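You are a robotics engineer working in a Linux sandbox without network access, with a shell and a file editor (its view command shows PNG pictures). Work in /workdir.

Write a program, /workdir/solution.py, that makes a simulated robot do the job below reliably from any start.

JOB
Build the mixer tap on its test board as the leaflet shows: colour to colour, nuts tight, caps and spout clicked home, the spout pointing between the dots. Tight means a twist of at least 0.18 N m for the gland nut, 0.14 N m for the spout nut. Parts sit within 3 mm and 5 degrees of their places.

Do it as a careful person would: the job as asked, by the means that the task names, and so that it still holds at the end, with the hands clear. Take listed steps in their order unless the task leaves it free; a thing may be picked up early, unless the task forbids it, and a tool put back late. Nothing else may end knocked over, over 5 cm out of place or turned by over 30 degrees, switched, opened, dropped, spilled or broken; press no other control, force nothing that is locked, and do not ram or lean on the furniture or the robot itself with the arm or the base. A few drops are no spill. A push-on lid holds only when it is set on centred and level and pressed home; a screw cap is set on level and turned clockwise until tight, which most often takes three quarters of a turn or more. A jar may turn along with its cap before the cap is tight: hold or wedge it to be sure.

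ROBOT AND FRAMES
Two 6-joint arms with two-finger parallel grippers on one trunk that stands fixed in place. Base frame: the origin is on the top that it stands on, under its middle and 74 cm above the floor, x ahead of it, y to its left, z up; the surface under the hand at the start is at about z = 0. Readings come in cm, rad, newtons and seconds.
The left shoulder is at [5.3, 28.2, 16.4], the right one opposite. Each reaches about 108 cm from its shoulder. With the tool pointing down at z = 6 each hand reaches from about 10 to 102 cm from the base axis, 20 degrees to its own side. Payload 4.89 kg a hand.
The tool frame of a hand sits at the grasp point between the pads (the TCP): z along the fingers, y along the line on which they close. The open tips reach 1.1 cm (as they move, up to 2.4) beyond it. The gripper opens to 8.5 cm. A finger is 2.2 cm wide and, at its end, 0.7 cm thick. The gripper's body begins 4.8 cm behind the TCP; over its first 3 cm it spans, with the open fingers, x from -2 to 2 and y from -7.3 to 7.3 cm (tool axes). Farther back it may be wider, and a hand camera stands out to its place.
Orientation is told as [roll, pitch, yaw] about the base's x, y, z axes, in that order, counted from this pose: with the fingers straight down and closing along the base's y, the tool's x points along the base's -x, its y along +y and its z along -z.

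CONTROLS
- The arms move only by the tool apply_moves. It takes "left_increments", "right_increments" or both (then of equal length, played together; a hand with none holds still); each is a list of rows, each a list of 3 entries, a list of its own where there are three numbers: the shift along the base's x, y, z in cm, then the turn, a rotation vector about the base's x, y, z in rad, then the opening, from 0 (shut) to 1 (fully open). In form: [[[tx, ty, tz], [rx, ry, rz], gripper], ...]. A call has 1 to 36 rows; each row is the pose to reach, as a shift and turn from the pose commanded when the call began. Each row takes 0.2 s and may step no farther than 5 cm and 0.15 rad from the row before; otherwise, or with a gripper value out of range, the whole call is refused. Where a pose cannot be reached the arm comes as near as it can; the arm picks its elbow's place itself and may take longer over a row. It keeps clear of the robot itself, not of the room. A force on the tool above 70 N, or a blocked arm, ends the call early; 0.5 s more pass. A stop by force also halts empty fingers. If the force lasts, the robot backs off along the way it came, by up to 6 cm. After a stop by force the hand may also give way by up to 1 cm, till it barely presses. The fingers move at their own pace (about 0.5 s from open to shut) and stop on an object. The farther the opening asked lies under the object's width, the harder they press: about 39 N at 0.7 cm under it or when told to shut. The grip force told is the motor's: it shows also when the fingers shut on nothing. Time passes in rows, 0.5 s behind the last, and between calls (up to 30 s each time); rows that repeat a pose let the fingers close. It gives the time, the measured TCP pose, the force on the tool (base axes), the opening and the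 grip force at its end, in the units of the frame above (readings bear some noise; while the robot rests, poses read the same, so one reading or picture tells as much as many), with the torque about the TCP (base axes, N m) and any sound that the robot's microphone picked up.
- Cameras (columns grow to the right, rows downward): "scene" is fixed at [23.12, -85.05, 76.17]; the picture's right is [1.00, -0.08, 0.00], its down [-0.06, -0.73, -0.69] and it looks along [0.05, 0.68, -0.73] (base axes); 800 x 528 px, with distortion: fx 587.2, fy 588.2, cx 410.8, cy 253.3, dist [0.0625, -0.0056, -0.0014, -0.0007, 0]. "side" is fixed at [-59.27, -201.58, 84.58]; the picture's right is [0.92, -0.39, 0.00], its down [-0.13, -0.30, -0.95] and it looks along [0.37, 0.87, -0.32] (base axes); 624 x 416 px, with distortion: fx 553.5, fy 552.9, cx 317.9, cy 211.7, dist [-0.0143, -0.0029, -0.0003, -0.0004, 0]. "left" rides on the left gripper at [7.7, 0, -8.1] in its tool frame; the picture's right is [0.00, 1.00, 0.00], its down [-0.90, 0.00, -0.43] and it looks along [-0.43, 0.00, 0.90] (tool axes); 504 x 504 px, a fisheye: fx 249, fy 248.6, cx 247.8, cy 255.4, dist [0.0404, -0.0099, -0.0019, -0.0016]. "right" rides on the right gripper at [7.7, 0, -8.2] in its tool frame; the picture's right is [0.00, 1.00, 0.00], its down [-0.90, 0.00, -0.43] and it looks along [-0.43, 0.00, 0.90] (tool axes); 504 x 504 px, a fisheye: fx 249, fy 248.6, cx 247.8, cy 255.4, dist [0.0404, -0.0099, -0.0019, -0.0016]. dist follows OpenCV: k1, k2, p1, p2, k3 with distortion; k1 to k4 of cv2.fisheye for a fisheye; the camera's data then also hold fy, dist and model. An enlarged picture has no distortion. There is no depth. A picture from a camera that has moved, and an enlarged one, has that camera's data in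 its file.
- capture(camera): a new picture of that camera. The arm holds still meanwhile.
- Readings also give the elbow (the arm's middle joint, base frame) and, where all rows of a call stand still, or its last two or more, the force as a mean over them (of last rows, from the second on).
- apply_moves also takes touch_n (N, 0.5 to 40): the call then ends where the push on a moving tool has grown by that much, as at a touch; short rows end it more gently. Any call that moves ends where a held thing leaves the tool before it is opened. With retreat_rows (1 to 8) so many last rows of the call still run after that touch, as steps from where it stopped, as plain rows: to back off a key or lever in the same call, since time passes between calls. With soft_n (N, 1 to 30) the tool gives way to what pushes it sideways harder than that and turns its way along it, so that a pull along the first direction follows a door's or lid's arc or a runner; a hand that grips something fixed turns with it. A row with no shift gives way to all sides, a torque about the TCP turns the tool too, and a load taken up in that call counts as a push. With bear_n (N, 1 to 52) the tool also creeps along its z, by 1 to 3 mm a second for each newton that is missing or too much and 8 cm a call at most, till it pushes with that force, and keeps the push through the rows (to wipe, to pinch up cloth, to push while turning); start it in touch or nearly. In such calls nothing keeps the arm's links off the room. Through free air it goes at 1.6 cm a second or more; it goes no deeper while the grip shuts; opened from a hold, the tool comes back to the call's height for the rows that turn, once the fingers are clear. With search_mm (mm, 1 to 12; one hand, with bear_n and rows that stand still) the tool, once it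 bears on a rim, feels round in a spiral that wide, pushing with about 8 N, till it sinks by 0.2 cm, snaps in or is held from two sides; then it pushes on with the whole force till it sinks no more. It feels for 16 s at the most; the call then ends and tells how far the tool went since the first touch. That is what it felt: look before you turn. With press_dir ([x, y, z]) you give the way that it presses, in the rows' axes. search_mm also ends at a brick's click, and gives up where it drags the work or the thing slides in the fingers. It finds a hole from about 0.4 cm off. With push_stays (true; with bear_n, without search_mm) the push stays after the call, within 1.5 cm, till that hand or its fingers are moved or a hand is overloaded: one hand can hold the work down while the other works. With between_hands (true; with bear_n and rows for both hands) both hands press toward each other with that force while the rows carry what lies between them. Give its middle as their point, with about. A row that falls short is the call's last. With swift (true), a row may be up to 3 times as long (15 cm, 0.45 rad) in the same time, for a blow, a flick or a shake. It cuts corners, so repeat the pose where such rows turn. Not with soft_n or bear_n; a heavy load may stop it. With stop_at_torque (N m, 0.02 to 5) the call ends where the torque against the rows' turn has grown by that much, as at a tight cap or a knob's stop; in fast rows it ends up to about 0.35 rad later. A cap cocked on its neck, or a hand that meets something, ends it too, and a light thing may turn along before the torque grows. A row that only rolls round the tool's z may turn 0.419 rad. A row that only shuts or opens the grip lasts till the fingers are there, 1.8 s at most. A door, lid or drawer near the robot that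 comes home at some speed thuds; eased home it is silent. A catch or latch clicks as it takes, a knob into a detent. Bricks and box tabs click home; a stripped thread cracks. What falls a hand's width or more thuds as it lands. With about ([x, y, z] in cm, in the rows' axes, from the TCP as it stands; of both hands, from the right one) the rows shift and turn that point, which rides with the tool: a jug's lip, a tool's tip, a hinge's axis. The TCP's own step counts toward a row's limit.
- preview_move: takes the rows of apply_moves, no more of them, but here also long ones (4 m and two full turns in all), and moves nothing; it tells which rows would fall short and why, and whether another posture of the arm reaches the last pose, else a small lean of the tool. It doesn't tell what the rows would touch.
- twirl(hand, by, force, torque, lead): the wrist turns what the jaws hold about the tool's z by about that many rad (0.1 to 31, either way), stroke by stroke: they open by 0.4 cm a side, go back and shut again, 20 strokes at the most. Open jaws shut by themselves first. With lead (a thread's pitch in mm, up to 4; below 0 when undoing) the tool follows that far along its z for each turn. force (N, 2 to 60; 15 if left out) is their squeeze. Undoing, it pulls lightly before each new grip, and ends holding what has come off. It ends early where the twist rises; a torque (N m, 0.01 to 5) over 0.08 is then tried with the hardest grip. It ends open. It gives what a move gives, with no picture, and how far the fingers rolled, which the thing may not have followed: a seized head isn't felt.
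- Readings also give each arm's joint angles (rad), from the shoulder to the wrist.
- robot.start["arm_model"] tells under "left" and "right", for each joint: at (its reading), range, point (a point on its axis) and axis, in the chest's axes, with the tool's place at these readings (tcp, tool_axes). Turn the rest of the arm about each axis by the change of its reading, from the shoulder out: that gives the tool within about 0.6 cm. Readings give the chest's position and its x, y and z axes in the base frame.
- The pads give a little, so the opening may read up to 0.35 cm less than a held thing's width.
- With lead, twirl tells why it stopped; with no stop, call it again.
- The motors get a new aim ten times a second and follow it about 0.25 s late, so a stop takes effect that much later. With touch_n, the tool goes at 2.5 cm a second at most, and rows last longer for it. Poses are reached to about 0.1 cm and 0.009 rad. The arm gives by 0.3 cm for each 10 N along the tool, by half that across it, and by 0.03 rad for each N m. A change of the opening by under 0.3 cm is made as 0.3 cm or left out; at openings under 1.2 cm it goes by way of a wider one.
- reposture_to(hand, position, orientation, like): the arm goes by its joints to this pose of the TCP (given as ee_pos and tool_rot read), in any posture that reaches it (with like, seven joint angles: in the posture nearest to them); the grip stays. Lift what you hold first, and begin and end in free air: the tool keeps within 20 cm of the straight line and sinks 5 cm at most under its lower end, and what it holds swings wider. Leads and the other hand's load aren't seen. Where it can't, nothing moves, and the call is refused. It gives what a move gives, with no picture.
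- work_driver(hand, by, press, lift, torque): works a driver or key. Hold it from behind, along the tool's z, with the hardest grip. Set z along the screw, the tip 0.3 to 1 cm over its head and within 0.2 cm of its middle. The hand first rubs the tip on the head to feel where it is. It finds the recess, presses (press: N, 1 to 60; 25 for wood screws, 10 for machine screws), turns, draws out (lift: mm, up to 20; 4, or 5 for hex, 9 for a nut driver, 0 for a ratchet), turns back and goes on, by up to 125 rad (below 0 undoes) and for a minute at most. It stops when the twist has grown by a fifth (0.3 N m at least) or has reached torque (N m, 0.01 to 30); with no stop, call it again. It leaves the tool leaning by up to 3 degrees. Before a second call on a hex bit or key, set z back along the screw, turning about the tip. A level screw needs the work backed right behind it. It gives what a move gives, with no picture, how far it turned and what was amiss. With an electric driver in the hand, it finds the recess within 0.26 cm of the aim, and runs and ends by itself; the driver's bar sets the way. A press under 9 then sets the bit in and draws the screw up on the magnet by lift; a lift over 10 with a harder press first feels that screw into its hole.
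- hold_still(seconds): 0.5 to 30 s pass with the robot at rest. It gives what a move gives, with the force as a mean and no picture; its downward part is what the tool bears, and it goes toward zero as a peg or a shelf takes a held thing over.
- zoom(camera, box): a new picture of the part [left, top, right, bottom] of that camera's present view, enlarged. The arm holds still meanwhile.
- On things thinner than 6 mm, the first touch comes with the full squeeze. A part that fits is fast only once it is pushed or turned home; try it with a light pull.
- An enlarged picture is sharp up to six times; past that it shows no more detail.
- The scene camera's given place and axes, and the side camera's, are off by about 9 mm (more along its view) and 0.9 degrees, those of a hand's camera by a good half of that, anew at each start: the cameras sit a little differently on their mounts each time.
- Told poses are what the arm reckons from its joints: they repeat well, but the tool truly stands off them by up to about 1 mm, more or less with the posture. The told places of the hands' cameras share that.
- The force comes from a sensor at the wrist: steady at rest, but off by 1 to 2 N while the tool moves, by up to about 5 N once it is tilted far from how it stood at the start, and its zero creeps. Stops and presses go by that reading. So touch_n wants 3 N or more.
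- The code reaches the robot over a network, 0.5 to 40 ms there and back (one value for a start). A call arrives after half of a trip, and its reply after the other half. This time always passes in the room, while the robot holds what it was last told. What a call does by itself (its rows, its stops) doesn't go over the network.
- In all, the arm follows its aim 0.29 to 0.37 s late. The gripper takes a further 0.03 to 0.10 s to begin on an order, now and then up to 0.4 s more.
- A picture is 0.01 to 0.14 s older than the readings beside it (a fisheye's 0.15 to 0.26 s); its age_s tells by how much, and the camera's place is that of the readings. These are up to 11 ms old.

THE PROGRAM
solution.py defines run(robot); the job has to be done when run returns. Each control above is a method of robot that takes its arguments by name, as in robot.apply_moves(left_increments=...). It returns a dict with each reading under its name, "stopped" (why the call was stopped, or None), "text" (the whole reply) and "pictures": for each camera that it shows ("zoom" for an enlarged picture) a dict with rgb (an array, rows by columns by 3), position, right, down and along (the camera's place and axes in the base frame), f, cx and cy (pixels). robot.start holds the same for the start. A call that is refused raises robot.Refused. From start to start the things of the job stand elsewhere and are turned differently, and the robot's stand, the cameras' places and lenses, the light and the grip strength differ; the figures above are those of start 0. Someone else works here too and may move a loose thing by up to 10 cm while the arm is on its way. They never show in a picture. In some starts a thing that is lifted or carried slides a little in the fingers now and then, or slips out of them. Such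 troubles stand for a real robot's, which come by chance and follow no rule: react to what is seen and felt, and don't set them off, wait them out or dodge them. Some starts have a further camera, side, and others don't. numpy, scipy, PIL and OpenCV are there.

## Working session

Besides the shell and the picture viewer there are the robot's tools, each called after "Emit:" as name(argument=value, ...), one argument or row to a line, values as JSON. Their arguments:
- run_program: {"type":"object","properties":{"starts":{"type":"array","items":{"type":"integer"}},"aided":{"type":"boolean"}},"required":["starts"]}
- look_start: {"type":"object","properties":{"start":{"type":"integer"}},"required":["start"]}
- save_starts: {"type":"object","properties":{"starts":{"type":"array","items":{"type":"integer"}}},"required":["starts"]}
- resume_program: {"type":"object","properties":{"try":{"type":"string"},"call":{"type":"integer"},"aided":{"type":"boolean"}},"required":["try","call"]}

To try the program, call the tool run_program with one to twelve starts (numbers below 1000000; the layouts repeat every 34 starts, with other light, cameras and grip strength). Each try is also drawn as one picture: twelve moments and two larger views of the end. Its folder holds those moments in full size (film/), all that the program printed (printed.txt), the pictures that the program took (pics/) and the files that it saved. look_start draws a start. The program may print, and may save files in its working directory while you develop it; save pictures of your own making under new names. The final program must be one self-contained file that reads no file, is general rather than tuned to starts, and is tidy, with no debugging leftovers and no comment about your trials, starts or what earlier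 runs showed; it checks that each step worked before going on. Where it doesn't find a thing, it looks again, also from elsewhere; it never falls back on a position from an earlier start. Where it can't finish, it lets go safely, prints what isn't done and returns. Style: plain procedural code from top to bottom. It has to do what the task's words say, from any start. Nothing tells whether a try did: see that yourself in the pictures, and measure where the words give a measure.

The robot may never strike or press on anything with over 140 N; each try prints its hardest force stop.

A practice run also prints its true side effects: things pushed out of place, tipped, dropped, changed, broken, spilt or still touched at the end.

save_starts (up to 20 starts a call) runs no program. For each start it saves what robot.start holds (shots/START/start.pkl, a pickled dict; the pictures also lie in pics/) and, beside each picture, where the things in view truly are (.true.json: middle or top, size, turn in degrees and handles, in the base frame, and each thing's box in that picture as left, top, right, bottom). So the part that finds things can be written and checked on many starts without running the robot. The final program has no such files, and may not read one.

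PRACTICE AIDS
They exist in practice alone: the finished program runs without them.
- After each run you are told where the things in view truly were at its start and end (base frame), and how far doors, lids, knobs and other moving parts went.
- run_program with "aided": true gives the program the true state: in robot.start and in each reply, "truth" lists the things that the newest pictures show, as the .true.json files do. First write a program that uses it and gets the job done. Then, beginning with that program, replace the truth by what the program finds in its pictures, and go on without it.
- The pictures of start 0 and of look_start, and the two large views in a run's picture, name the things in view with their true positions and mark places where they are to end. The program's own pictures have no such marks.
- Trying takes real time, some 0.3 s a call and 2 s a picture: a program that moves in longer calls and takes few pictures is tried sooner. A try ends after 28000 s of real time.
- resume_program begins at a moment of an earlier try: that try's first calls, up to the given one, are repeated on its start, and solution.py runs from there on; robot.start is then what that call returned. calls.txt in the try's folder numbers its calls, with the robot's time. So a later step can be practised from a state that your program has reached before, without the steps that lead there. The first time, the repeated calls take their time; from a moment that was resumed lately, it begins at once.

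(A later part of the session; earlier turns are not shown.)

```bash
cd /workdir && ls && wc -l src/*.py dev/*.py && cat src/a_head.py src/b_shapes.py
```

```text
dev
pics
runs
shots
solution.py
src
start0
    72 src/a_head.py
    62 src/b_shapes.py
   168 src/c_vision.py
   168 src/d_plan.py
   167 src/e_move.py
   119 src/f_find.py
   148 src/f_survey.py
   149 src/g_pick.py
   228 src/h_build.py
    45 dev/base0.py
    27 dev/cal0.py
    77 dev/hook.py
    27 dev/layouts.py
    38 dev/lib.py
    11 dev/m2.py
     9 dev/m3.py
    37 dev/meas.py
     9 dev/mk.py
    14 dev/mont.py
    15 dev/mos.py
    14 dev/sdata.py
     9 dev/show.py
    76 dev/sv.py
    20 dev/t1.py
    11 dev/t10.py
     5 dev/t11.py
     8 dev/t12.py
    21 dev/t13.py
    17 dev/t14.py
    19 dev/t15.py
    13 dev/t2.py
    13 dev/t3.py
    21 dev/t4.py
    21 dev/t5.py
    29 dev/t6.py
    14 dev/t7.py
     8 dev/t8.py
    12 dev/t9.py
    59 dev/vis0.py
    73 dev/x1.py
    46 dev/x2.py
     3 dev/x3.py
    12 dev/y1.py
  2114 total
"""Builds the mixer tap on its test board, following the leaflet.

Lengths are in cm, angles in rad. A pose is a pair (position, 3x3 axes). A part's own frame has its
origin in the middle of its foot and z up its axis.
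"""
import re
from collections import namedtuple
from itertools import islice

import cv2
import numpy as np
from scipy.optimize import least_squares
from scipy.spatial.distance import cdist
from scipy.spatial.transform import Rotation

S = {}  # what is known during a run: robot, readings, commanded poses, pictures and found things

PI = np.pi
EYE = np.eye(3)
X, Y, Z = EYE
DOWN = np.diag([-1.0, 1.0, -1.0])
HALF_TURN = np.zeros(3), np.diag([-1.0, -1.0, 1.0])
SIDE = {"left": 1, "right": -1}
OTHER = {"left": "right", "right": "left"}


# ---------------------------------------------------------------- geometry

def turn(vector):
    return Rotation.from_rotvec(vector).as_matrix()


def rotvec(axes):
    return Rotation.from_matrix(axes).as_rotvec()


def wrap(angle):
    return (angle + PI) % (2 * PI) - PI


def length(vector):
    return np.linalg.norm(vector, axis=-1)


def unit(vector):
    return vector / (length(vector)[..., None] + 1e-12)


def heading(vector):
    return np.arctan2(vector[1], vector[0])


def chain(outer, inner):
    return outer[0] + outer[1] @ inner[0], outer[1] @ inner[1]


def inverse(pose):
    return -pose[1].T @ pose[0], pose[1].T


def shifted(pose, shift):
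    return pose[0] + shift, pose[1]


def blend(start, goal, share):
    return start[0] + share * (goal[0] - start[0]), turn(share * rotvec(goal[1] @ start[1].T)) @ start[1]


def tilt(pose):
    return np.arccos(np.clip(pose[1][2, 2], -1, 1))


# ---------------------------------------------------------------- shapes of the parts

def turned(profile, at=(0, 0, 0), axes=EYE, creases=True):
    """A solid of revolution from its (radius, height) profile, listed anticlockwise."""
    profile = np.array(profile, float)
    cells = np.round(profile * 50).astype(np.int32) + [0, 2]
    inside = np.zeros(cells.max(0)[::-1] + 3, np.uint8)
    inside = cv2.erode(cv2.fillPoly(inside, [cells], 1), np.ones((3, 3)))
    return {"profile": profile, "pose": (np.array(at, float), axes), "inside": inside > 0, "creases": creases}


def rod(start, end, radius, creases=True):
    along = np.subtract(end, start)
    axes = Rotation.align_vectors([unit(along)], [Z])[0].as_matrix()
    return turned([(0, 0), (radius, 0), (radius, length(along)), (0, length(along))], start, axes, creases)


def frame(corners):
    """The straight edges that join these corners."""
    return [rod(a, b, 0.04, False) for a, b in zip(corners, corners[1:] + corners[:1])]


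SPAN = 7.5  # from the middle of the tap to either union
BOARD_TOP = 1.8
DOTS = [(-4.5, 0, BOARD_TOP), (-4.5, -2 * SPAN, BOARD_TOP)]  # the board's origin lies under its left union
UNION = [(0, 0), (1.25, 0), (1.25, 3.1), (1.15, 3.23), (0.7, 3.23), (0.7, 4.4), (0.6, 4.6), (0.48, 4.6), (0, 4.6)]
END_COLUMN = [(1.3, 0), (1.9, 0), (1.9, 5.3), (1.54, 5.3), (1.54, 5.9), (1.46, 6.18), (1.22, 6.18), (1.16, 6.05),
              (1.16, 3.0), (0, 3.0), (0, 2.8), (1.3, 2.2)]
MID_COLUMN = [(0, 2.9), (1.9, 2.9), (1.9, 5.3), (1.6, 5.3), (1.6, 5.9), (1.52, 6.18), (1.33, 6.18), (1.27, 6.05),
              (1.27, 3.6), (0, 3.6)]
NECK = [(5.5 - 5.5 * np.cos(angle), 0, 13.5 + 5.5 * np.sin(angle)) for angle in np.linspace(0, PI, 13)]
SHAPES = {
    "board": [turned(UNION, (0, y, BOARD_TOP)) for y in (0, -2 * SPAN)]
             + [turned([(0, 0), (0.9, 0)], dot) for dot in DOTS],
    "leaflet": frame([(0, 21, 0.3), (0, -21, 0.3), (14, -21, 26.6), (14, 21, 26.6)]),
    "union": [turned(UNION)],
    "end column": [turned(END_COLUMN)],
    "middle column": [turned(MID_COLUMN)],
    "stem": [turned([(0, 6.3), (0.4, 6.3), (0.4, 6.88), (0.32, 7.0), (0, 7.0)])],
    "wall rose": [turned([(1.55, 0), (2.8, 0), (2.8, 0.9), (1.8, 1.5), (1.3, 1.5), (1.3, 0.2)])],
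    "union seal": [turned([(0.82, 0), (1.2, 0.03), (1.2, 0.75), (0.82, 0.8), (0.75, 0.68), (0.75, 0.12)])],
    "mixer body": [turned(END_COLUMN, (SPAN, 0, 0)), turned(MID_COLUMN), turned(END_COLUMN, (-SPAN, 0, 0)),
                   rod((1.5, 0, 4.15), (6, 0, 4.15), 1.05, False), rod((-6, 0, 4.15), (-1.5, 0, 4.15), 1.05, False)],
    "cartridge": [turned([(0, 0), (1.1, 0.1), (1.1, 2.95), (0.7, 3.0), (0.7, 4.35), (0.4, 4.4), (0.4, 6.88),
                          (0.32, 7.0), (0, 7.0)])],
    "gland nut": [turned([(1.55, 0), (1.87, 0), (1.87, 1.4), (0.85, 1.4), (0.78, 1.27), (0.78, 0.85),
                          (1.55, 0.85)])],
    "spout bush": [turned([(0.95, 0), (1.18, 0.1), (1.18, 3.15), (1.01, 3.2), (0.95, 3.05)])],
    "spout ring": [turned([(1.31, 0), (1.57, 0.05), (1.57, 0.73), (1.31, 0.8), (1.25, 0.68), (1.25, 0.12)])],
    "spout nut": [turned([(1.65, 0), (1.97, 0), (1.97, 2.0), (1.03, 2.0), (0.97, 1.86), (0.97, 1.5),
                          (1.65, 1.5)])],
    "valve cover": [turned([(2.0, 0), (2.3, 0), (2.3, 1.0), (1.3, 2.0), (0.77, 2.0), (0.77, 1.0), (2.0, 1.0)])],
    "cross lever": [turned([(0.47, 0.1), (1.1, 0.05), (1.1, 1.74), (0.55, 1.8), (0.47, 1.65)]),
                    rod((0.9, 0, 1.0), (3.4, 0, 1.0), 0.38), rod((-3.4, 0, 1.0), (-0.9, 0, 1.0), 0.38)],
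    "index cap": [turned([(0.45, 0), (0.95, 0), (0.95, 0.88), (0.75, 1.1), (0, 1.1), (0, 0.6), (0.45, 0.6)])],
    "spout": [turned([(0, 0), (0.88, 0), (0.88, 3.0), (1.3, 3.0), (1.3, 3.8), (0, 3.8)]),
              rod((0, 0, 3.8), NECK[0], 0.9, False), rod((11, 0, 12.1), NECK[-1], 0.9, False),
              rod((11, 0, 10.5), (11, 0, 12.1), 1.05)] + [rod(a, b, 0.9, False) for a, b in zip(NECK, NECK[1:])],
    "stand": [turned([(0, 0), (2.62, 0), (2.62, 3.1), (0, 3.1)])],
}
```

```bash
cd /workdir && cat src/c_vision.py src/d_plan.py
```

```text
# ---------------------------------------------------------------- measuring in pictures

def camera(picture):
    return chain(picture["told"], S["fix"][picture["hand"]])


def project(picture, points):
    eye, axes = camera(picture)
    seen = (points - eye) @ axes
    return seen[..., :2] / np.maximum(seen[..., 2:], 1e-3) * picture["f"] + picture["centre"]


def sample(image, pixels):
    """The image's values at an array (m, n, 2) of pixel positions; zero outside it."""
    return cv2.remap(image, np.clip(pixels, -9, 9999).astype(np.float32), None, cv2.INTER_LINEAR)


def edge_field(image, blur):
    """Per pixel, the colour gradient squared: its two double-angle components and its size."""
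    smooth = cv2.GaussianBlur(image.astype(np.float32), (0, 0), blur)
    gx, gy = (cv2.Sobel(smooth, -1, i, 1 - i, scale=blur / 8) for i in (1, 0))
    xx, yy, xy = (gx * gx).sum(2), (gy * gy).sum(2), (gx * gy).sum(2)
    return np.dstack([xx - yy, 2 * xy, xx + yy])


def edges_of(picture, blur):
    blur = round(2 * max(blur, 1.0)) / 2
    if blur not in picture["edges"]:
        picture["edges"][blur] = edge_field(picture["rgb"], blur)
    return picture["edges"][blur]


def tip_reach(gap):
    """How far the finger tips stand beyond the TCP at this gap."""
    return 2.42 - 5.715 + np.sqrt(5.715 ** 2 - (gap / 2 - 0.64) ** 2)


def in_sight(picture, points):
    """Which points lie inside the picture and are not behind the gripper."""
    pixels = project(picture, points)
    free = ((pixels > 3) & (pixels < len(picture["rgb"]) - 4)).all(-1)
    eye = S["mount"][picture["hand"]][0]
    rays = (points - picture["tool"][0]) @ picture["tool"][1] - eye
    for face in (1.2, 0.0, -1.2):
        share = (face - eye[0]) / np.minimum(rays[..., 0], -1e-6)
        wide, deep = abs(eye[1] + share * rays[..., 1]), eye[2] + share * rays[..., 2]
        back = tip_reach(picture["gap"]) + 0.1 - deep
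        finger = (back > 0) & (wide > picture["gap"] / 2 - 0.08) & (wide < picture["gap"] / 2 + 1.2 + 0.6 * back)
        free &= ~((share < 1) & (finger | (deep < -3)))
    return free


def outline(shape, pose, picture, spacing=0.12):
    """Points and directions of the shape's edges that this picture can show."""
    eye = chain(inverse(pose), camera(picture))[0]
    points, tangents = [], []
    for piece in shape:
        origin, axes = piece["pose"]
        view = (eye - origin) @ axes
        for (r, z), (r2, z2) in zip(piece["profile"], np.roll(piece["profile"], -1, 0)):
            if r > 0 and piece["creases"]:
                angle = np.linspace(0, 2 * PI, int(2 * PI * r / spacing) + 4, endpoint=False)
                spoke = np.c_[np.cos(angle), np.sin(angle), 0 * angle]
                points.append((r * spoke + z * Z) @ axes.T + origin)
                tangents.append(np.cross(Z, spoke) @ axes.T)
            if z2 - z > 0.3 and r > 0:
                grazing = (r + (r2 - r) * (view[2] - z) / (z2 - z)) / (length(view[:2]) + 1e-9)
                for sign in (-1, 1) if abs(grazing) < 1 else ():
                    spoke = turn(Z * (heading(view) + sign * np.arccos(grazing)))[:, 0]
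                    line = np.linspace(r * spoke + z * Z, r2 * spoke + z2 * Z, int((z2 - z) / spacing) + 3)
                    points.append(line[1:-1] @ axes.T + origin)
                    tangents.append(unit(line[2:] - line[:-2]) @ axes.T)
    points, tangents = np.vstack(points), np.vstack(tangents)
    steps = np.cumsum(np.linspace(0.06, 0.25, 44))
    rays = points[:, None] + unit(eye - points)[:, None] * steps[:, None]
    visible = in_sight(picture, points @ pose[1].T + pose[0])
    for piece in shape:
        local = (rays[visible] - piece["pose"][0]) @ piece["pose"][1]
        rows, columns = piece["inside"].shape
        row = np.clip(local[..., 2] * 50 + 2.5, 0, rows - 1).astype(int)
        column = np.minimum(np.hypot(local[..., 0], local[..., 1]) * 50 + 0.5, columns - 1).astype(int)
        visible[visible] = ~piece["inside"][row, column].any(1)
    return points[visible], tangents[visible]


def drawn(picture, pose, points, tangents):
    """Where an outline falls in the picture, and its normals there."""
    pixels = project(picture, points @ pose[1].T + pose[0])
    along = unit(project(picture, (points + 0.01 * tangents) @ pose[1].T + pose[0]) - pixels)
    return pixels, along[:, ::-1] * [1, -1]


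def across(field, normals):
    """The part of the sampled edge field that lies across the outline, less the part along it."""
    nx, ny = normals.T
    return field[..., 0] * (nx * nx - ny * ny) + field[..., 1] * 2 * nx * ny


def slide_match(shape, pose, picture, reach, plane=(X, Y)):
    """Slides the shape in a plane to where its outline fits best. Gives that pose and the fit, 0 to 1."""
    scale = picture["f"] / length(pose[0] - camera(picture)[0])
    while True:
        step = max(reach / 14, 1 / scale)
        points, tangents = outline(shape, pose, picture)
        if len(points) < 20:
            return pose, 0.0
        normals = drawn(picture, pose, points, tangents)[1]
        grid = np.arange(-np.ceil(reach / step), np.ceil(reach / step) + 1) * step
        shifts = (grid[:, None, None] * plane[0] + grid[:, None] * plane[1]).reshape(-1, 3)
        pixels = project(picture, points @ pose[1].T + pose[0] + shifts[:, None])
        field = sample(edges_of(picture, 0.45 * step * scale), pixels)
        fits = (across(field, normals) / (field[..., 2] + 12)).mean(1)
        pose = shifted(pose, shifts[fits.argmax()])
        if step * scale < 1.6:
            return pose, float(fits.max())
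        reach = 2.5 * step


def spin_match(shape, pose, picture):
    """Turns the shape about the upright through its origin to where its outline fits best."""
    yaws = np.arange(-PI / 12, PI / 12, 0.02)
    trials = []
    for sector in np.arange(12) * PI / 6:
        points, tangents = outline(shape, (pose[0], turn(sector * Z) @ pose[1]), picture, 0.25)
        for axes in turn((sector + yaws)[:, None] * Z) @ pose[1] if len(points) else ():
            pixels, normals = drawn(picture, (pose[0], axes), points, tangents)
            field = sample(edges_of(picture, 1.5), pixels[None])
            trials.append(((across(field, normals) / (field[..., 2] + 12) - 0.15).sum(), axes))
    return pose[0], max(trials, key=lambda trial: trial[0], default=pose)[1]


def nearest_edges(field, pixels, normals, window):
    """For each outline pixel, the offset along its normal to the edge beside it, and that edge's weight."""
    offsets = np.arange(-window - 0.5, window + 0.6, 0.5)
    strip = sample(field, pixels + offsets[:, None, None] * normals)
    strength = cv2.GaussianBlur(np.sqrt(np.maximum(across(strip, normals), 0)), (1, 5), 0)
    low, mid, high = strength[:-2], strength[1:-1], strength[2:]
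    peaks = mid * ((mid >= low) & (mid > high))
    best = (peaks / (1 + (offsets[1:-1, None] / window * 1.5) ** 2)).argmax(0), np.arange(len(pixels))
    fraction = (high - low)[best] / np.maximum(2 * (2 * mid - low - high)[best], 1e-6)
    return offsets[1:-1][best[0]] + 0.5 * np.clip(fraction, -1, 1), peaks[best] ** 2 / (peaks[best] ** 2 + 30)


def refine(shape, pose, pictures, shifts=(X, Y), turns=()):
    """Fits the shape's outline to the pictures' edges, free along and about the given directions."""
    freedoms = np.array([np.r_[v, 0, 0, 0] for v in shifts] + [np.r_[0, 0, 0, v] for v in turns])
    fields = [edges_of(picture, 1.0) for picture in pictures]
    for window in (5, 3, 2):
        outlines = [outline(shape, pose, picture, 0.08) for picture in pictures]
        if min(len(points) for points, _ in outlines) < 20:
            return pose, 0.0
        for _ in range(4):
            slopes, errors, weights = [], [], []
            for picture, field, (points, tangents) in zip(pictures, fields, outlines):
                pixels, normals = drawn(picture, pose, points, tangents)
                error, weight = nearest_edges(field, pixels, normals, window)
                arms = points @ pose[1].T
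                moves = freedoms[:, None, :3] + np.cross(freedoms[:, None, 3:], arms)
                slopes.append(((project(picture, pose[0] + arms + 1e-4 * moves) - pixels) * normals).sum(2).T * 1e4)
                errors.append(error)
                weights.append(weight / (1 + (2 * error / window) ** 2))
            slope, error, weight = np.vstack(slopes), np.concatenate(errors), np.concatenate(weights)
            normal = (slope.T * weight) @ slope + 100 * np.eye(len(freedoms))
            change = np.linalg.solve(normal, slope.T @ (weight * error)) @ freedoms
            pose = pose[0] + change[:3], turn(change[3:]) @ pose[1]
    return pose, float(min(weight.mean() for weight in weights))


# ---------------------------------------------------------------- arms, obstacles and paths

UPPER_ARM, FOREARM, WRIST_AHEAD, WRIST_INWARD, TOOL_LENGTH = 42.5, 39.2, 10.0, 13.4, 24.2


def shoulder(hand):
    return np.array([6.0, 42.0 * SIDE[hand], 16.4])


def polar(hand, pose):
    """A tool pose as (wrist radius, azimuth of the arm, wrist height, pitch, roll, yaw) in the arm's plane."""
    wrist = pose[0] - TOOL_LENGTH * pose[1][:, 2] - shoulder(hand)
    radius = max(length(wrist[:2]), WRIST_INWARD)
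    azimuth = wrap(heading(wrist) + SIDE[hand] * np.arcsin(WRIST_INWARD / radius))
    angles = Rotation.from_matrix(turn(-azimuth * Z) @ pose[1] @ DOWN).as_euler("YXZ")
    return np.r_[radius, azimuth, wrist[2], angles]


def arm_points(hand, path):
    """For rows of polar coordinates: elbow, forearm end, wrist, TCP, tool axes, inward direction, reachability."""
    radius, azimuth, height, pitch, _, yaw = path.T[:, :, None]
    ahead = np.cos(azimuth) * X + np.sin(azimuth) * Y
    inward = SIDE[hand] * np.cross(ahead, Z)
    out = np.sqrt(radius ** 2 - WRIST_INWARD ** 2)
    wrist = shoulder(hand) + out * ahead + WRIST_INWARD * inward + height * Z
    out, height = out - WRIST_AHEAD * np.cos(pitch), height + WRIST_AHEAD * np.sin(pitch)
    bend = np.arccos(np.clip((out ** 2 + height ** 2 - UPPER_ARM ** 2 - FOREARM ** 2) / (2 * UPPER_ARM * FOREARM), -1, 1))
    lift = np.arctan2(out, height) - np.arctan2(FOREARM * np.sin(bend), UPPER_ARM + FOREARM * np.cos(bend))
    elbow = shoulder(hand) + UPPER_ARM * (np.sin(lift) * ahead + np.cos(lift) * Z)
    axes = turn(azimuth * Z) @ Rotation.from_euler("YXZ", path[:, 3:]).as_matrix() @ DOWN
    within = (bend > 0.3) & (bend < 2.82) & (abs(azimuth) < 2.93) & (abs(yaw) < 3.02) & (radius > 21.3)
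    return elbow, shoulder(hand) + out * ahead + height * Z, wrist, wrist + TOOL_LENGTH * axes[:, :, 2], axes, inward, within


def gripper_balls(gap):
    """Balls (x, y, z, radius) that cover fingers, gripper, camera and wrist, in the tool frame."""
    side, tip = gap / 2, tip_reach(gap)
    half = [(x, side + 0.35, tip - 0.38, 0.38) for x in (-0.75, 0, 0.75)]
    half += [(x, side + 0.68, tip - back, 0.68) for x in (-0.5, 0.5) for back in (1.2, 2.2, 3.2)]
    half += [(0, side + 1.9, tip - 4.9, 1.5), (0, 3.7 + 0.58 * side, -4.6 - 0.45 * side, 1.7),
             (0, 4.7 + 0.2 * side, -6.3 - 0.56 * side, 1.9), (7.9, 1.0, -9.7, 2.5)]
    middle = [(0, 0, -7.5, 2.7), (-3.8, 0, -9.7, 2.6)] + [(0, 0, z, 4.4) for z in (-11, -15, -19, -23, -26.5)]
    return np.vstack([half, np.array(half) * [1, -1, 1, 1], middle])


def arm_balls(hand, path, gap):
    """Balls that cover the upper arm, the forearm and the hand with its load, for each row of the path."""
    elbow, end, wrist, tcp, axes, inward, _ = arm_points(hand, path)
    root = shoulder(hand) + 0 * elbow

    def link(start, stop, radius, count):
        centres = np.linspace(start, stop, count, axis=1)
        return np.dstack([centres, np.full(centres.shape[:2], radius)])

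    upper = np.hstack([link(root + 5 * inward, root + 15 * inward, 6.5, 3),
                       link(root + 13.8 * inward, elbow + 13.8 * inward, 5.2, 10),
                       link(elbow + inward, elbow + 15 * inward, 6.5, 3)])
    fore = np.hstack([link(elbow + 0.7 * inward, end + 0.7 * inward, 4.7, 10),
                      link(end - 1.5 * inward, end + WRIST_INWARD * inward, 4.7, 4),
                      link(1.2 * (end + WRIST_INWARD * inward) - 0.2 * wrist, wrist, 4.7, 3)])
    local = np.vstack([gripper_balls(gap), S["load"][hand]])
    tool = np.dstack([tcp[:, None] + local[:, :3] @ axes.transpose(0, 2, 1), np.tile(local[:, 3], (len(path), 1))])
    return upper, fore, tool


def solid(centre, half=(0, 0, 0), axes=EYE, rim=0.0, ball=0.0):
    """An obstacle: a box, grown by rim about its z axis (a cylinder) and by ball all round."""
    return np.r_[centre, half, rim, ball, np.ravel(axes)]


def solids_of(shape, pose):
    """Two cylinders for each piece of the shape: its widest part and what stands on that."""
    solids = []
    for piece in shape:
        radii, heights = piece["profile"].T
        waist = heights[radii > 0.7 * radii.max()].max()
        origin, axes = chain(pose, piece["pose"])
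        for low, high in ((heights.min(), waist), (waist, heights.max())):
            if high > low:
                radius = radii[heights > low].max()
                solids.append(solid(origin + axes[:, 2] * (low + high) / 2, (0, 0, (high - low) / 2), axes, radius))
    return solids


def balls_of(cylinders):
    """Balls that fill the cylinders: a row for a slim one, a ring for a flat one."""
    balls = []
    for cylinder in cylinders:
        half, rim = cylinder[5:7]
        places = ([turn(k * PI / 4 * Z)[:, 0] * (rim - half) for k in range(8)] if half < 0.9 * rim
                  else np.linspace((rim - half) * Z, (half - rim) * Z, int(half / rim) + 2))
        balls += [np.r_[cylinder[:3] + cylinder[8:].reshape(3, 3) @ place, min(half, rim)] for place in places]
    return np.array(balls)


def gaps(balls, solids):
    """The free distance from each ball to the nearest solid."""
    solids = np.array(solids)
    flat = balls.reshape(-1, 4)
    bound = length(solids[:, 3:6]) + solids[:, 6] + solids[:, 7]
    i, j = np.nonzero(cdist(flat[:, :3], solids[:, :3]) - flat[:, 3:] - bound < 4)
    beyond = np.maximum(abs(np.einsum("nk,nkl->nl", flat[i, :3] - solids[j, :3], solids[j, 8:].reshape(-1, 3, 3)))
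                        - solids[j, 3:6], 0)
    apart = np.hypot(np.maximum(length(beyond[:, :2]) - solids[j, 6], 0), beyond[:, 2]) - solids[j, 7] - flat[i, 3]
    nearest = np.full(len(flat), 4.0)
    np.minimum.at(nearest, i, apart)
    return nearest.reshape(balls.shape[:-1])


def obstacles(hand, but=()):
    """Everything this hand has to keep clear of, but for the given things."""
    other = OTHER[hand]
    solids = [solid(shoulder(h) * [1, 1, 0] + z * Z, (0, 0, z), rim=rim, ball=ball)
              for h in SIDE for z, rim, ball in ((1.9, 5.3, 4.6), (10.0, 2.5, 5.3))]
    solids += [solid((0, 0, 4), (0, 0, 4), rim=5.5), solid((-2, 0, 10), (8, 0, 0), ball=3.5),
               solid((-7, 0, 42), (0, 0, 33), turn(-0.25 * Y), ball=3.5)]
    balls = np.hstack(arm_balls(other, polar(other, S["aim"][other])[None], S["gap"][other]))[0]
    solids += [solid(ball[:3], ball=ball[3] + 1.0) for ball in balls]
    for thing in S["things"]:
        if not any(thing is spared for spared in but) and thing is not S["held"][hand]:
            solids += solids_of(thing["shape"], thing["pose"])
    return solids + S["fixtures"]


def clearance(hand, path, gap, solids):
    """The least free distance around the arm for each row of the path; below zero where it can't be taken."""
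    upper, fore, tool = arm_balls(hand, path, gap)
    free = gaps(np.hstack([upper[:, 2:], fore, tool]), solids).min(1)
    own = (length(tool[:, :, None, :3] - upper[:, None, :, :3]) - tool[:, :, None, 3] - upper[:, None, :, 3]).min((1, 2))
    table = np.where(tool[..., 3] > 1, tool[..., 2] - tool[..., 3], 4)[:, :len(gripper_balls(gap))].min(1)
    return np.where(arm_points(hand, path)[-1][:, 0], np.min([free, own - 1.5, table], 0), -9.0)


def pose_clearance(hand, poses, gap, solids):
    return clearance(hand, np.array([polar(hand, pose) for pose in poses]), gap, solids)


def through(waypoints, step):
    """Rows of polar coordinates through the waypoints, about step cm apart at the hand."""
    rows = []
    for start, stop in zip(waypoints, waypoints[1:]):
        change = abs(stop - start)
        way = length(change[:3] * [1.45, max(start[0], stop[0]) * 1.3, 1]) + TOOL_LENGTH * length(change[3:5])
        spin = abs(stop[1] + stop[5] - start[1] - start[5]) + length(change[3:5]) + change[1] * length(stop[3:5] + start[3:5])
        count = int(np.ceil(max(way, 32 * spin) / step - 1e-4))
        rows += list(np.linspace(start, stop, count + 1)[1:])
    return np.array(rows or waypoints[-1:])


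def routes(hand, start, goal, gap, solids):
    """Yields the polar waypoints of clear ways between two poses (up, across, down), the shortest first."""
    first, last = polar(hand, start), polar(hand, goal)
    ends = clearance(hand, np.array([first, last]), gap, solids)
    if ends[1] < 0:
        return
    for wanted in (1.0, 0.2):
        for radius in (None, 38, 55, 27):
            for rise in (0, 2, 4, 7, 11, 16, 22, 30):
                height = min(max(first[2], last[2]) + rise, 56)
                way = [np.r_[end[:2], height, end[3:]] for end in (first, last)]
                detour = [np.r_[radius, point[1:]] for point in way] if radius else []
                waypoints = [first, way[0], *detour, way[1], last]
                free = clearance(hand, through(waypoints, 2.0), gap, solids)
                needed = np.minimum(ends[0] - 0.1 + 0.2 * np.arange(len(free)), min(wanted, ends[1] - 0.1))
                if (free >= needed).all():
                    yield waypoints
```

```bash
cd /workdir && cat src/e_move.py src/f_find.py
```

```text
# ---------------------------------------------------------------- moving and looking

SETTLE = 6  # rows at rest before the wrist stands still enough for a picture


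def act(control, **arguments):
    reply = getattr(S["robot"], control)(**arguments)
    if "left_ee_pos" in reply:
        S["reading"] = reply
    S["heard"] += reply.get("heard") or ""
    return reply


def told_pose(hand):
    axes = Rotation.from_euler("xyz", S["reading"][hand + "_tool_rot"]).as_matrix() @ DOWN
    return np.array(S["reading"][hand + "_ee_pos"], float), axes


def told_camera(shot):
    axes = Rotation.from_matrix(np.transpose([shot["right"], shot["down"], shot["along"]])).as_matrix()
    return np.array(shot["position"], float), axes


def force(hand):
    return np.array(S["reading"][hand + "_ft_force"], float)


def finger_gap(hand):
    return S["reading"][hand + "_finger_gap"]


def rows_for(hand, poses):
    place, axes = S["aim"][hand]
    rows, before = [], np.zeros(3)
    for goal, goal_axes in poses:
        spin = rotvec(goal_axes @ axes.T)
        before = min((spin + laps * 2 * PI * unit(spin) for laps in (0, -1, 1)), key=lambda v: length(v - before))
        rows.append([(goal - place).tolist(), before.tolist(), float(np.clip(S["jaws"][hand] / 8.5, 0, 1))])
    return {hand + "_increments": rows}


def follow(hand, poses, settle=2, **options):
    """Takes the tool through the poses, one a row, and lets it settle. Tells whether it came through unhindered."""
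    for first in range(0, len(poses), 22):
        part = poses[first:first + 22] + poses[-1:] * (settle if first + 22 >= len(poses) else 0)
        reply = act("apply_moves", **rows_for(hand, part), **options)
        if reply["stopped"] and "row's line" in reply["stopped"]:
            line = unit(part[-1][0] - S["aim"][hand][0])
            S["aim"][hand] = shifted(part[-1], line * ((told_pose(hand)[0] - part[-1][0]) @ line))
            return False
        if reply["stopped"] or any("out of reach" in key for key in reply):
            S["aim"][hand] = told_pose(hand)
            return False
        S["aim"][hand] = part[-1]
    if settle >= SETTLE:
        S["aim"][hand] = blend(S["aim"][hand], told_pose(hand), 0.25)
    return True


def straight(hand, goal, step=3.0, **options):
    start = S["aim"][hand]
    count = int(max(length(goal[0] - start[0]) / step, length(rotvec(goal[1] @ start[1].T)) / 0.13)) + 1
    return follow(hand, [blend(start, goal, (row + 1) / count) for row in range(count)], **options)


def rise(hand, height, step=3.0, **options):
    return straight(hand, shifted(S["aim"][hand], height * Z), step, **options)


def push(hand, stop, limit):
    """Pushes down step by step, giving way sideways, till something snaps, the TCP stands firm near the height stop
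    or the push reaches the limit. Eases off again and gives how far over that height it ended."""
    rest, height, snaps = force(hand), told_pose(hand)[0][2], S["heard"].count("snap")
    for _ in range(40):
        give = np.clip(0.012 * (force(hand) - rest), -0.1, 0.1) * [1, 1, 0]
        moved = straight(hand, shifted(S["aim"][hand], give - 0.25 * Z), 0.13, settle=0)
        before, height = height, told_pose(hand)[0][2]
        load = (force(hand) - rest)[2]
        firm = before - height < 0.07 and height < stop + 0.15 and load > 0.4 * limit
        if not moved or firm or load > limit or height < stop - 0.3 or S["heard"].count("snap") > snaps:
            break
    rise(hand, max(height - S["aim"][hand][0][2] - 0.05, 0), 0.3)
    return height - stop


def set_jaws(hand, gap):
    S["jaws"][hand] = gap
    follow(hand, [S["aim"][hand]] * 2)
    S["gap"][hand] = finger_gap(hand)
    if length(told_pose(hand)[0] - S["aim"][hand][0]) > 0.15:
        S["aim"][hand] = told_pose(hand)


def way_to(hand, goal, *onward):
    """The poses of a clear way to the goal that the arm can follow, and go on from to the onward poses; or None."""
    for waypoints in islice(routes(hand, S["aim"][hand], goal, S["gap"][hand], obstacles(hand)), 12):
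        poses = list(zip(*arm_points(hand, through(waypoints, 3.6))[3:5]))
        some = poses[::-(len(poses) // 28 + 1)][::-1]
        shortfall = act("preview_move", **rows_for(hand, some + list(onward))).get(hand + " hand would fall short")
        if not shortfall:
            return poses
        row = min(int(re.search(r"\d+", shortfall)[0]), len(some))
        if length(some[row - 1][0] - goal[0]) < 6:
            break
    return None


def travel(hand, goal):
    """Takes the hand to a pose by a clear way. Tells whether it got there."""
    poses = way_to(hand, goal)
    return poses is not None and follow(hand, poses, SETTLE)


def look(hand, point, half):
    """An enlarged picture from the hand's camera that shows half cm around the point."""
    eye, axes = chain(S["aim"][hand], S["mount"][hand])
    lens = S["lens"][hand]
    centre = (point - eye) @ axes
    right = unit(np.cross(Y, centre))
    down = unit(np.cross(centre, right))
    rays = unit(centre + half * np.array([right, -right, down, -down]))
    angle = np.arccos(rays[:, 2:])
    angle = angle * (1 + lens["dist"][0] * angle ** 2 + lens["dist"][1] * angle ** 4)
    pixels = unit(rays[:, :2]) * angle * lens["f"] + [lens["cx"], lens["cy"]]
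    size = np.clip(np.ptp(pixels, axis=0).max() / 2, 42, 200)
    middle = np.clip(pixels.mean(0), size, 504 - size)
    box = np.r_[middle - size, middle + size].round().astype(int).tolist()
    shot = act("zoom", camera=hand, box=box)["pictures"]["zoom"]
    return {"rgb": np.asarray(shot["rgb"]), "f": shot["f"], "centre": np.array([shot["cx"], shot["cy"]]),
            "hand": hand, "told": told_camera(shot), "tool": told_pose(hand), "gap": S["gap"][hand],
            "at": np.array(point), "half": half, "edges": {}}


def upright(yaw):
    return turn(yaw * Z) @ DOWN


def eye_at(hand, eye, axes):
    """The tool pose with these axes that puts the hand's camera at the given place."""
    return eye - axes @ S["mount"][hand][0], axes


def swung_to(hand, radius, azimuth):
    """The pose high over the table with the arm swung outward by this angle."""
    tcp, axes = arm_points(hand, np.array([[radius, azimuth * SIDE[hand], 45.8, 0, 0, 0]]))[3:5]
    return tcp[0], axes[0]


def park(hand):
    """Swings the arm as far out of the way as there is room."""
    for azimuth in (2.4, 2.0, 1.6, 1.2, 0.9, 0.7, 0.5, 0.3):
        pose = swung_to(hand, 40, azimuth)
        if length(pose[0] - S["aim"][hand][0]) < 1 or travel(hand, pose):
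            return


def look_down_on(hand, point, half, axes):
    """A picture from straight over the point, or from as near that as the hand can go. None if it can't."""
    for aside in ((0, 0), (3, 0), (2, 5), (2, -5), (8, 6), (8, -6), (14, 0)):
        for height in (12, 15, 19, 25):
            eye = point + max(height, 2 * half) * Z + upright(heading(-axes[:, 0])) @ np.r_[aside, 0]
            pose = eye_at(hand, eye, axes)
            if pose_clearance(hand, [pose], S["gap"][hand], obstacles(hand))[0] > 0.5 and travel(hand, pose):
                return look(hand, point, half)
    return None


# ---------------------------------------------------------------- finding things

# the circles (radius, height) by which each standing thing is first noticed from above
RINGS = {
    "board": [(1.2, 5.0), (0.5, 6.4)], "stand": [(2.62, 3.1)],
    "wall rose": [(2.8, 0.9), (1.8, 1.5), (1.3, 1.5)], "union seal": [(1.2, 0.8), (0.77, 0.8)],
    "mixer body": [(1.9, 5.3), (1.56, 6.2), (1.3, 6.2)], "cartridge": [(1.1, 3.0), (0.7, 4.4)],
    "gland nut": [(1.87, 1.5), (0.82, 1.5)], "spout bush": [(1.18, 3.1), (0.98, 3.1)],
    "spout ring": [(1.57, 0.8), (1.27, 0.8)], "spout nut": [(1.97, 2.0), (1.0, 2.0)],
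    "valve cover": [(2.3, 0.9), (1.3, 2.0), (0.77, 2.0)], "cross lever": [(1.08, 1.8), (0.52, 1.8)],
    "index cap": [(0.95, 0.9)],
}
# the colours that each thing may show on circles (radius, height); the first is taken as its own
SWATCHES = {
    "board": [(0.95, 5.0, "brass"), (3.0, BOARD_TOP, "grey")], "stand": [(2.0, 3.1, "grey")],
    "wall rose": [(1.55, 1.5, "grey black")], "union seal": [(1.0, 0.8, "black")],
    "mixer body": [(1.42, 6.2, "brass wood")], "cartridge": [(1.0, 2.6, "red blue"), (0.2, 6.8, "brass wood")],
    "gland nut": [(1.35, 1.45, "brass")], "spout bush": [(1.08, 3.1, "brass")],
    "spout ring": [(1.41, 0.7, "green")], "spout nut": [(1.5, 2.0, "grey black")],
    "valve cover": [(1.03, 2.0, "grey black")], "cross lever": [(0.8, 1.8, "grey black")],
    "index cap": [(0.7, 1.1, "red blue"), (0.25, 1.1, "red blue")],
}
# red less green and green less blue, as shares of the brightness
HUES = {"red": (0.56, 0.1), "blue": (-0.12, -0.28), "green": (-0.48, 0.42), "brass": (0.18, 0.4),
        "wood": (0.15, 0.25), "grey": (0.02, 0.05)}
GRAIN = 1 / 12  # cm for each pixel of a view from above


def circle(radius, height):
    return turn(np.arange(24)[:, None] * PI / 12 * Z) @ [radius, 0, height]


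def colours_at(picture, pose, points):
    """The names of the colours that the picture shows at these points of a thing."""
    shades = sample(picture["rgb"], project(picture, points @ pose[1].T + pose[0])[None])[0].astype(float)
    hues = -np.diff(shades) / (shades.max(1, keepdims=True) + 10)
    names = np.array(list(HUES))[cdist(hues, list(HUES.values())).argmin(1)]
    dark = shades.max(1) < 0.5 * np.median(picture["rgb"][::8, ::8].max(2))
    return np.where((names == "grey") & dark, "black", names).tolist()


def colour_at(picture, pose, points):
    names = colours_at(picture, pose, points)
    return max(names, key=names.count)


def band_votes(picture, pose):
    """Above zero where the mixer body shows its blue band along its x axis and its red one against it."""
    eye, votes = chain(inverse(pose), camera(picture))[0], 0
    for end in (1, -1):
        band = np.vstack([circle(1.92, z) for z in (2.4, 2.6, 2.8)])
        facing = (band * [1, 1, 0]) @ (eye - end * SPAN * X) > 1.92 ** 2
        names = np.array(colours_at(picture, pose, band + end * SPAN * X))[facing]
        votes += end * (sum(names == "blue") - sum(names == "red"))
    return votes


def ring_map(field, radius):
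    """How well a circle of this radius fits about each pixel of an edge field."""
    reach = int(radius / GRAIN) + 3
    y, x = np.mgrid[-reach:reach + 1, -reach:reach + 1]
    band = np.exp(-(np.hypot(x, y) - radius / GRAIN) ** 2)
    waves = np.cos(2 * np.arctan2(y, x)), np.sin(2 * np.arctan2(y, x))
    return sum(cv2.filter2D(field[..., i] / (field[..., 2] + 20), -1, band * waves[i] / band.sum()) for i in (0, 1))


def candidates(picture, kinds):
    """Yields (kind, place) wherever the picture shows the circles of one of these kinds."""
    size = int(2.3 * picture["half"] / GRAIN)
    corner = picture["at"][:2] - size * GRAIN / 2
    square = np.float32([(0, 0), (size, 0), (size, size), (0, size)])
    fields = {}
    for height in {z for kind in kinds for _, z in RINGS[kind]}:
        pixels = project(picture, np.c_[corner + square * GRAIN, np.full(4, height)])
        view = cv2.warpPerspective(picture["rgb"], cv2.getPerspectiveTransform(np.float32(pixels), square),
                                   (size, size), borderMode=cv2.BORDER_REPLICATE)
        fields[height] = edge_field(view, 0.8)
    for kind in kinds:
        fits = np.mean([ring_map(fields[z], radius) for radius, z in RINGS[kind]], 0)
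        peaks = np.argwhere((fits == cv2.dilate(fits, np.ones((25, 25)))) & (fits > 0.33))
        for row, column in sorted(peaks, key=lambda peak: -fits[tuple(peak)])[:12]:
            yield kind, np.r_[corner + GRAIN * np.array([column, row]), 0]


def sightings(picture, kinds):
    """The things of these kinds that the picture seems to show."""
    found = []
    for kind, place in candidates(picture, kinds):
        shape, pose = SHAPES[kind], (place, EYE)
        swatches = SWATCHES[kind] + [(RINGS[kind][0][0] + 1.5, 0, "wood brass")] * (kind != "board")
        colours = [colour_at(picture, pose, circle(radius, z)) for radius, z, _ in swatches]
        if (in_sight(picture, place + circle(*RINGS[kind][0])).mean() < 0.8
                or any(colour not in allowed for colour, (_, _, allowed) in zip(colours, swatches))):
            continue
        if len(shape) > 1:
            pose = refine(shape, spin_match(shape, pose, picture), [picture], turns=(Z,))[0]
        pose, fit = slide_match(shape, pose, picture, 0.3)
        if kind == "mixer body" and band_votes(picture, pose) < 0:
            pose = chain(pose, HALF_TURN)
        if fit > 0.55:
            found.append({"kind": kind, "shape": shape, "pose": pose, "colour": colours[0], "fit": fit,
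                          "eye": camera(picture)[0], "proof": (fit - 0.4) * len(outline(shape, pose, picture)[0]) ** 0.5})
    return found


def hidden(eye, point, solids):
    """Whether the line of sight through the point down to the table meets one of the solids."""
    line = np.linspace(eye + (point - eye) * eye[2] / (eye[2] - point[2]), eye, 150)
    return bool(solids) and gaps(np.c_[line, np.full(len(line), 0.5)], solids).min() < 0


def add_things(found):
    """Adds the sightings, the surest first, that nothing already known accounts for."""
    for thing in sorted(found, key=lambda thing: -thing["proof"]):
        solids = S["fixtures"] + [one for known in S["things"] for one in solids_of(known["shape"], known["pose"])]
        if not hidden(thing["eye"], thing["pose"][0] + RINGS[thing["kind"]][0][1] * Z, solids):
            S["things"].append(thing)
```

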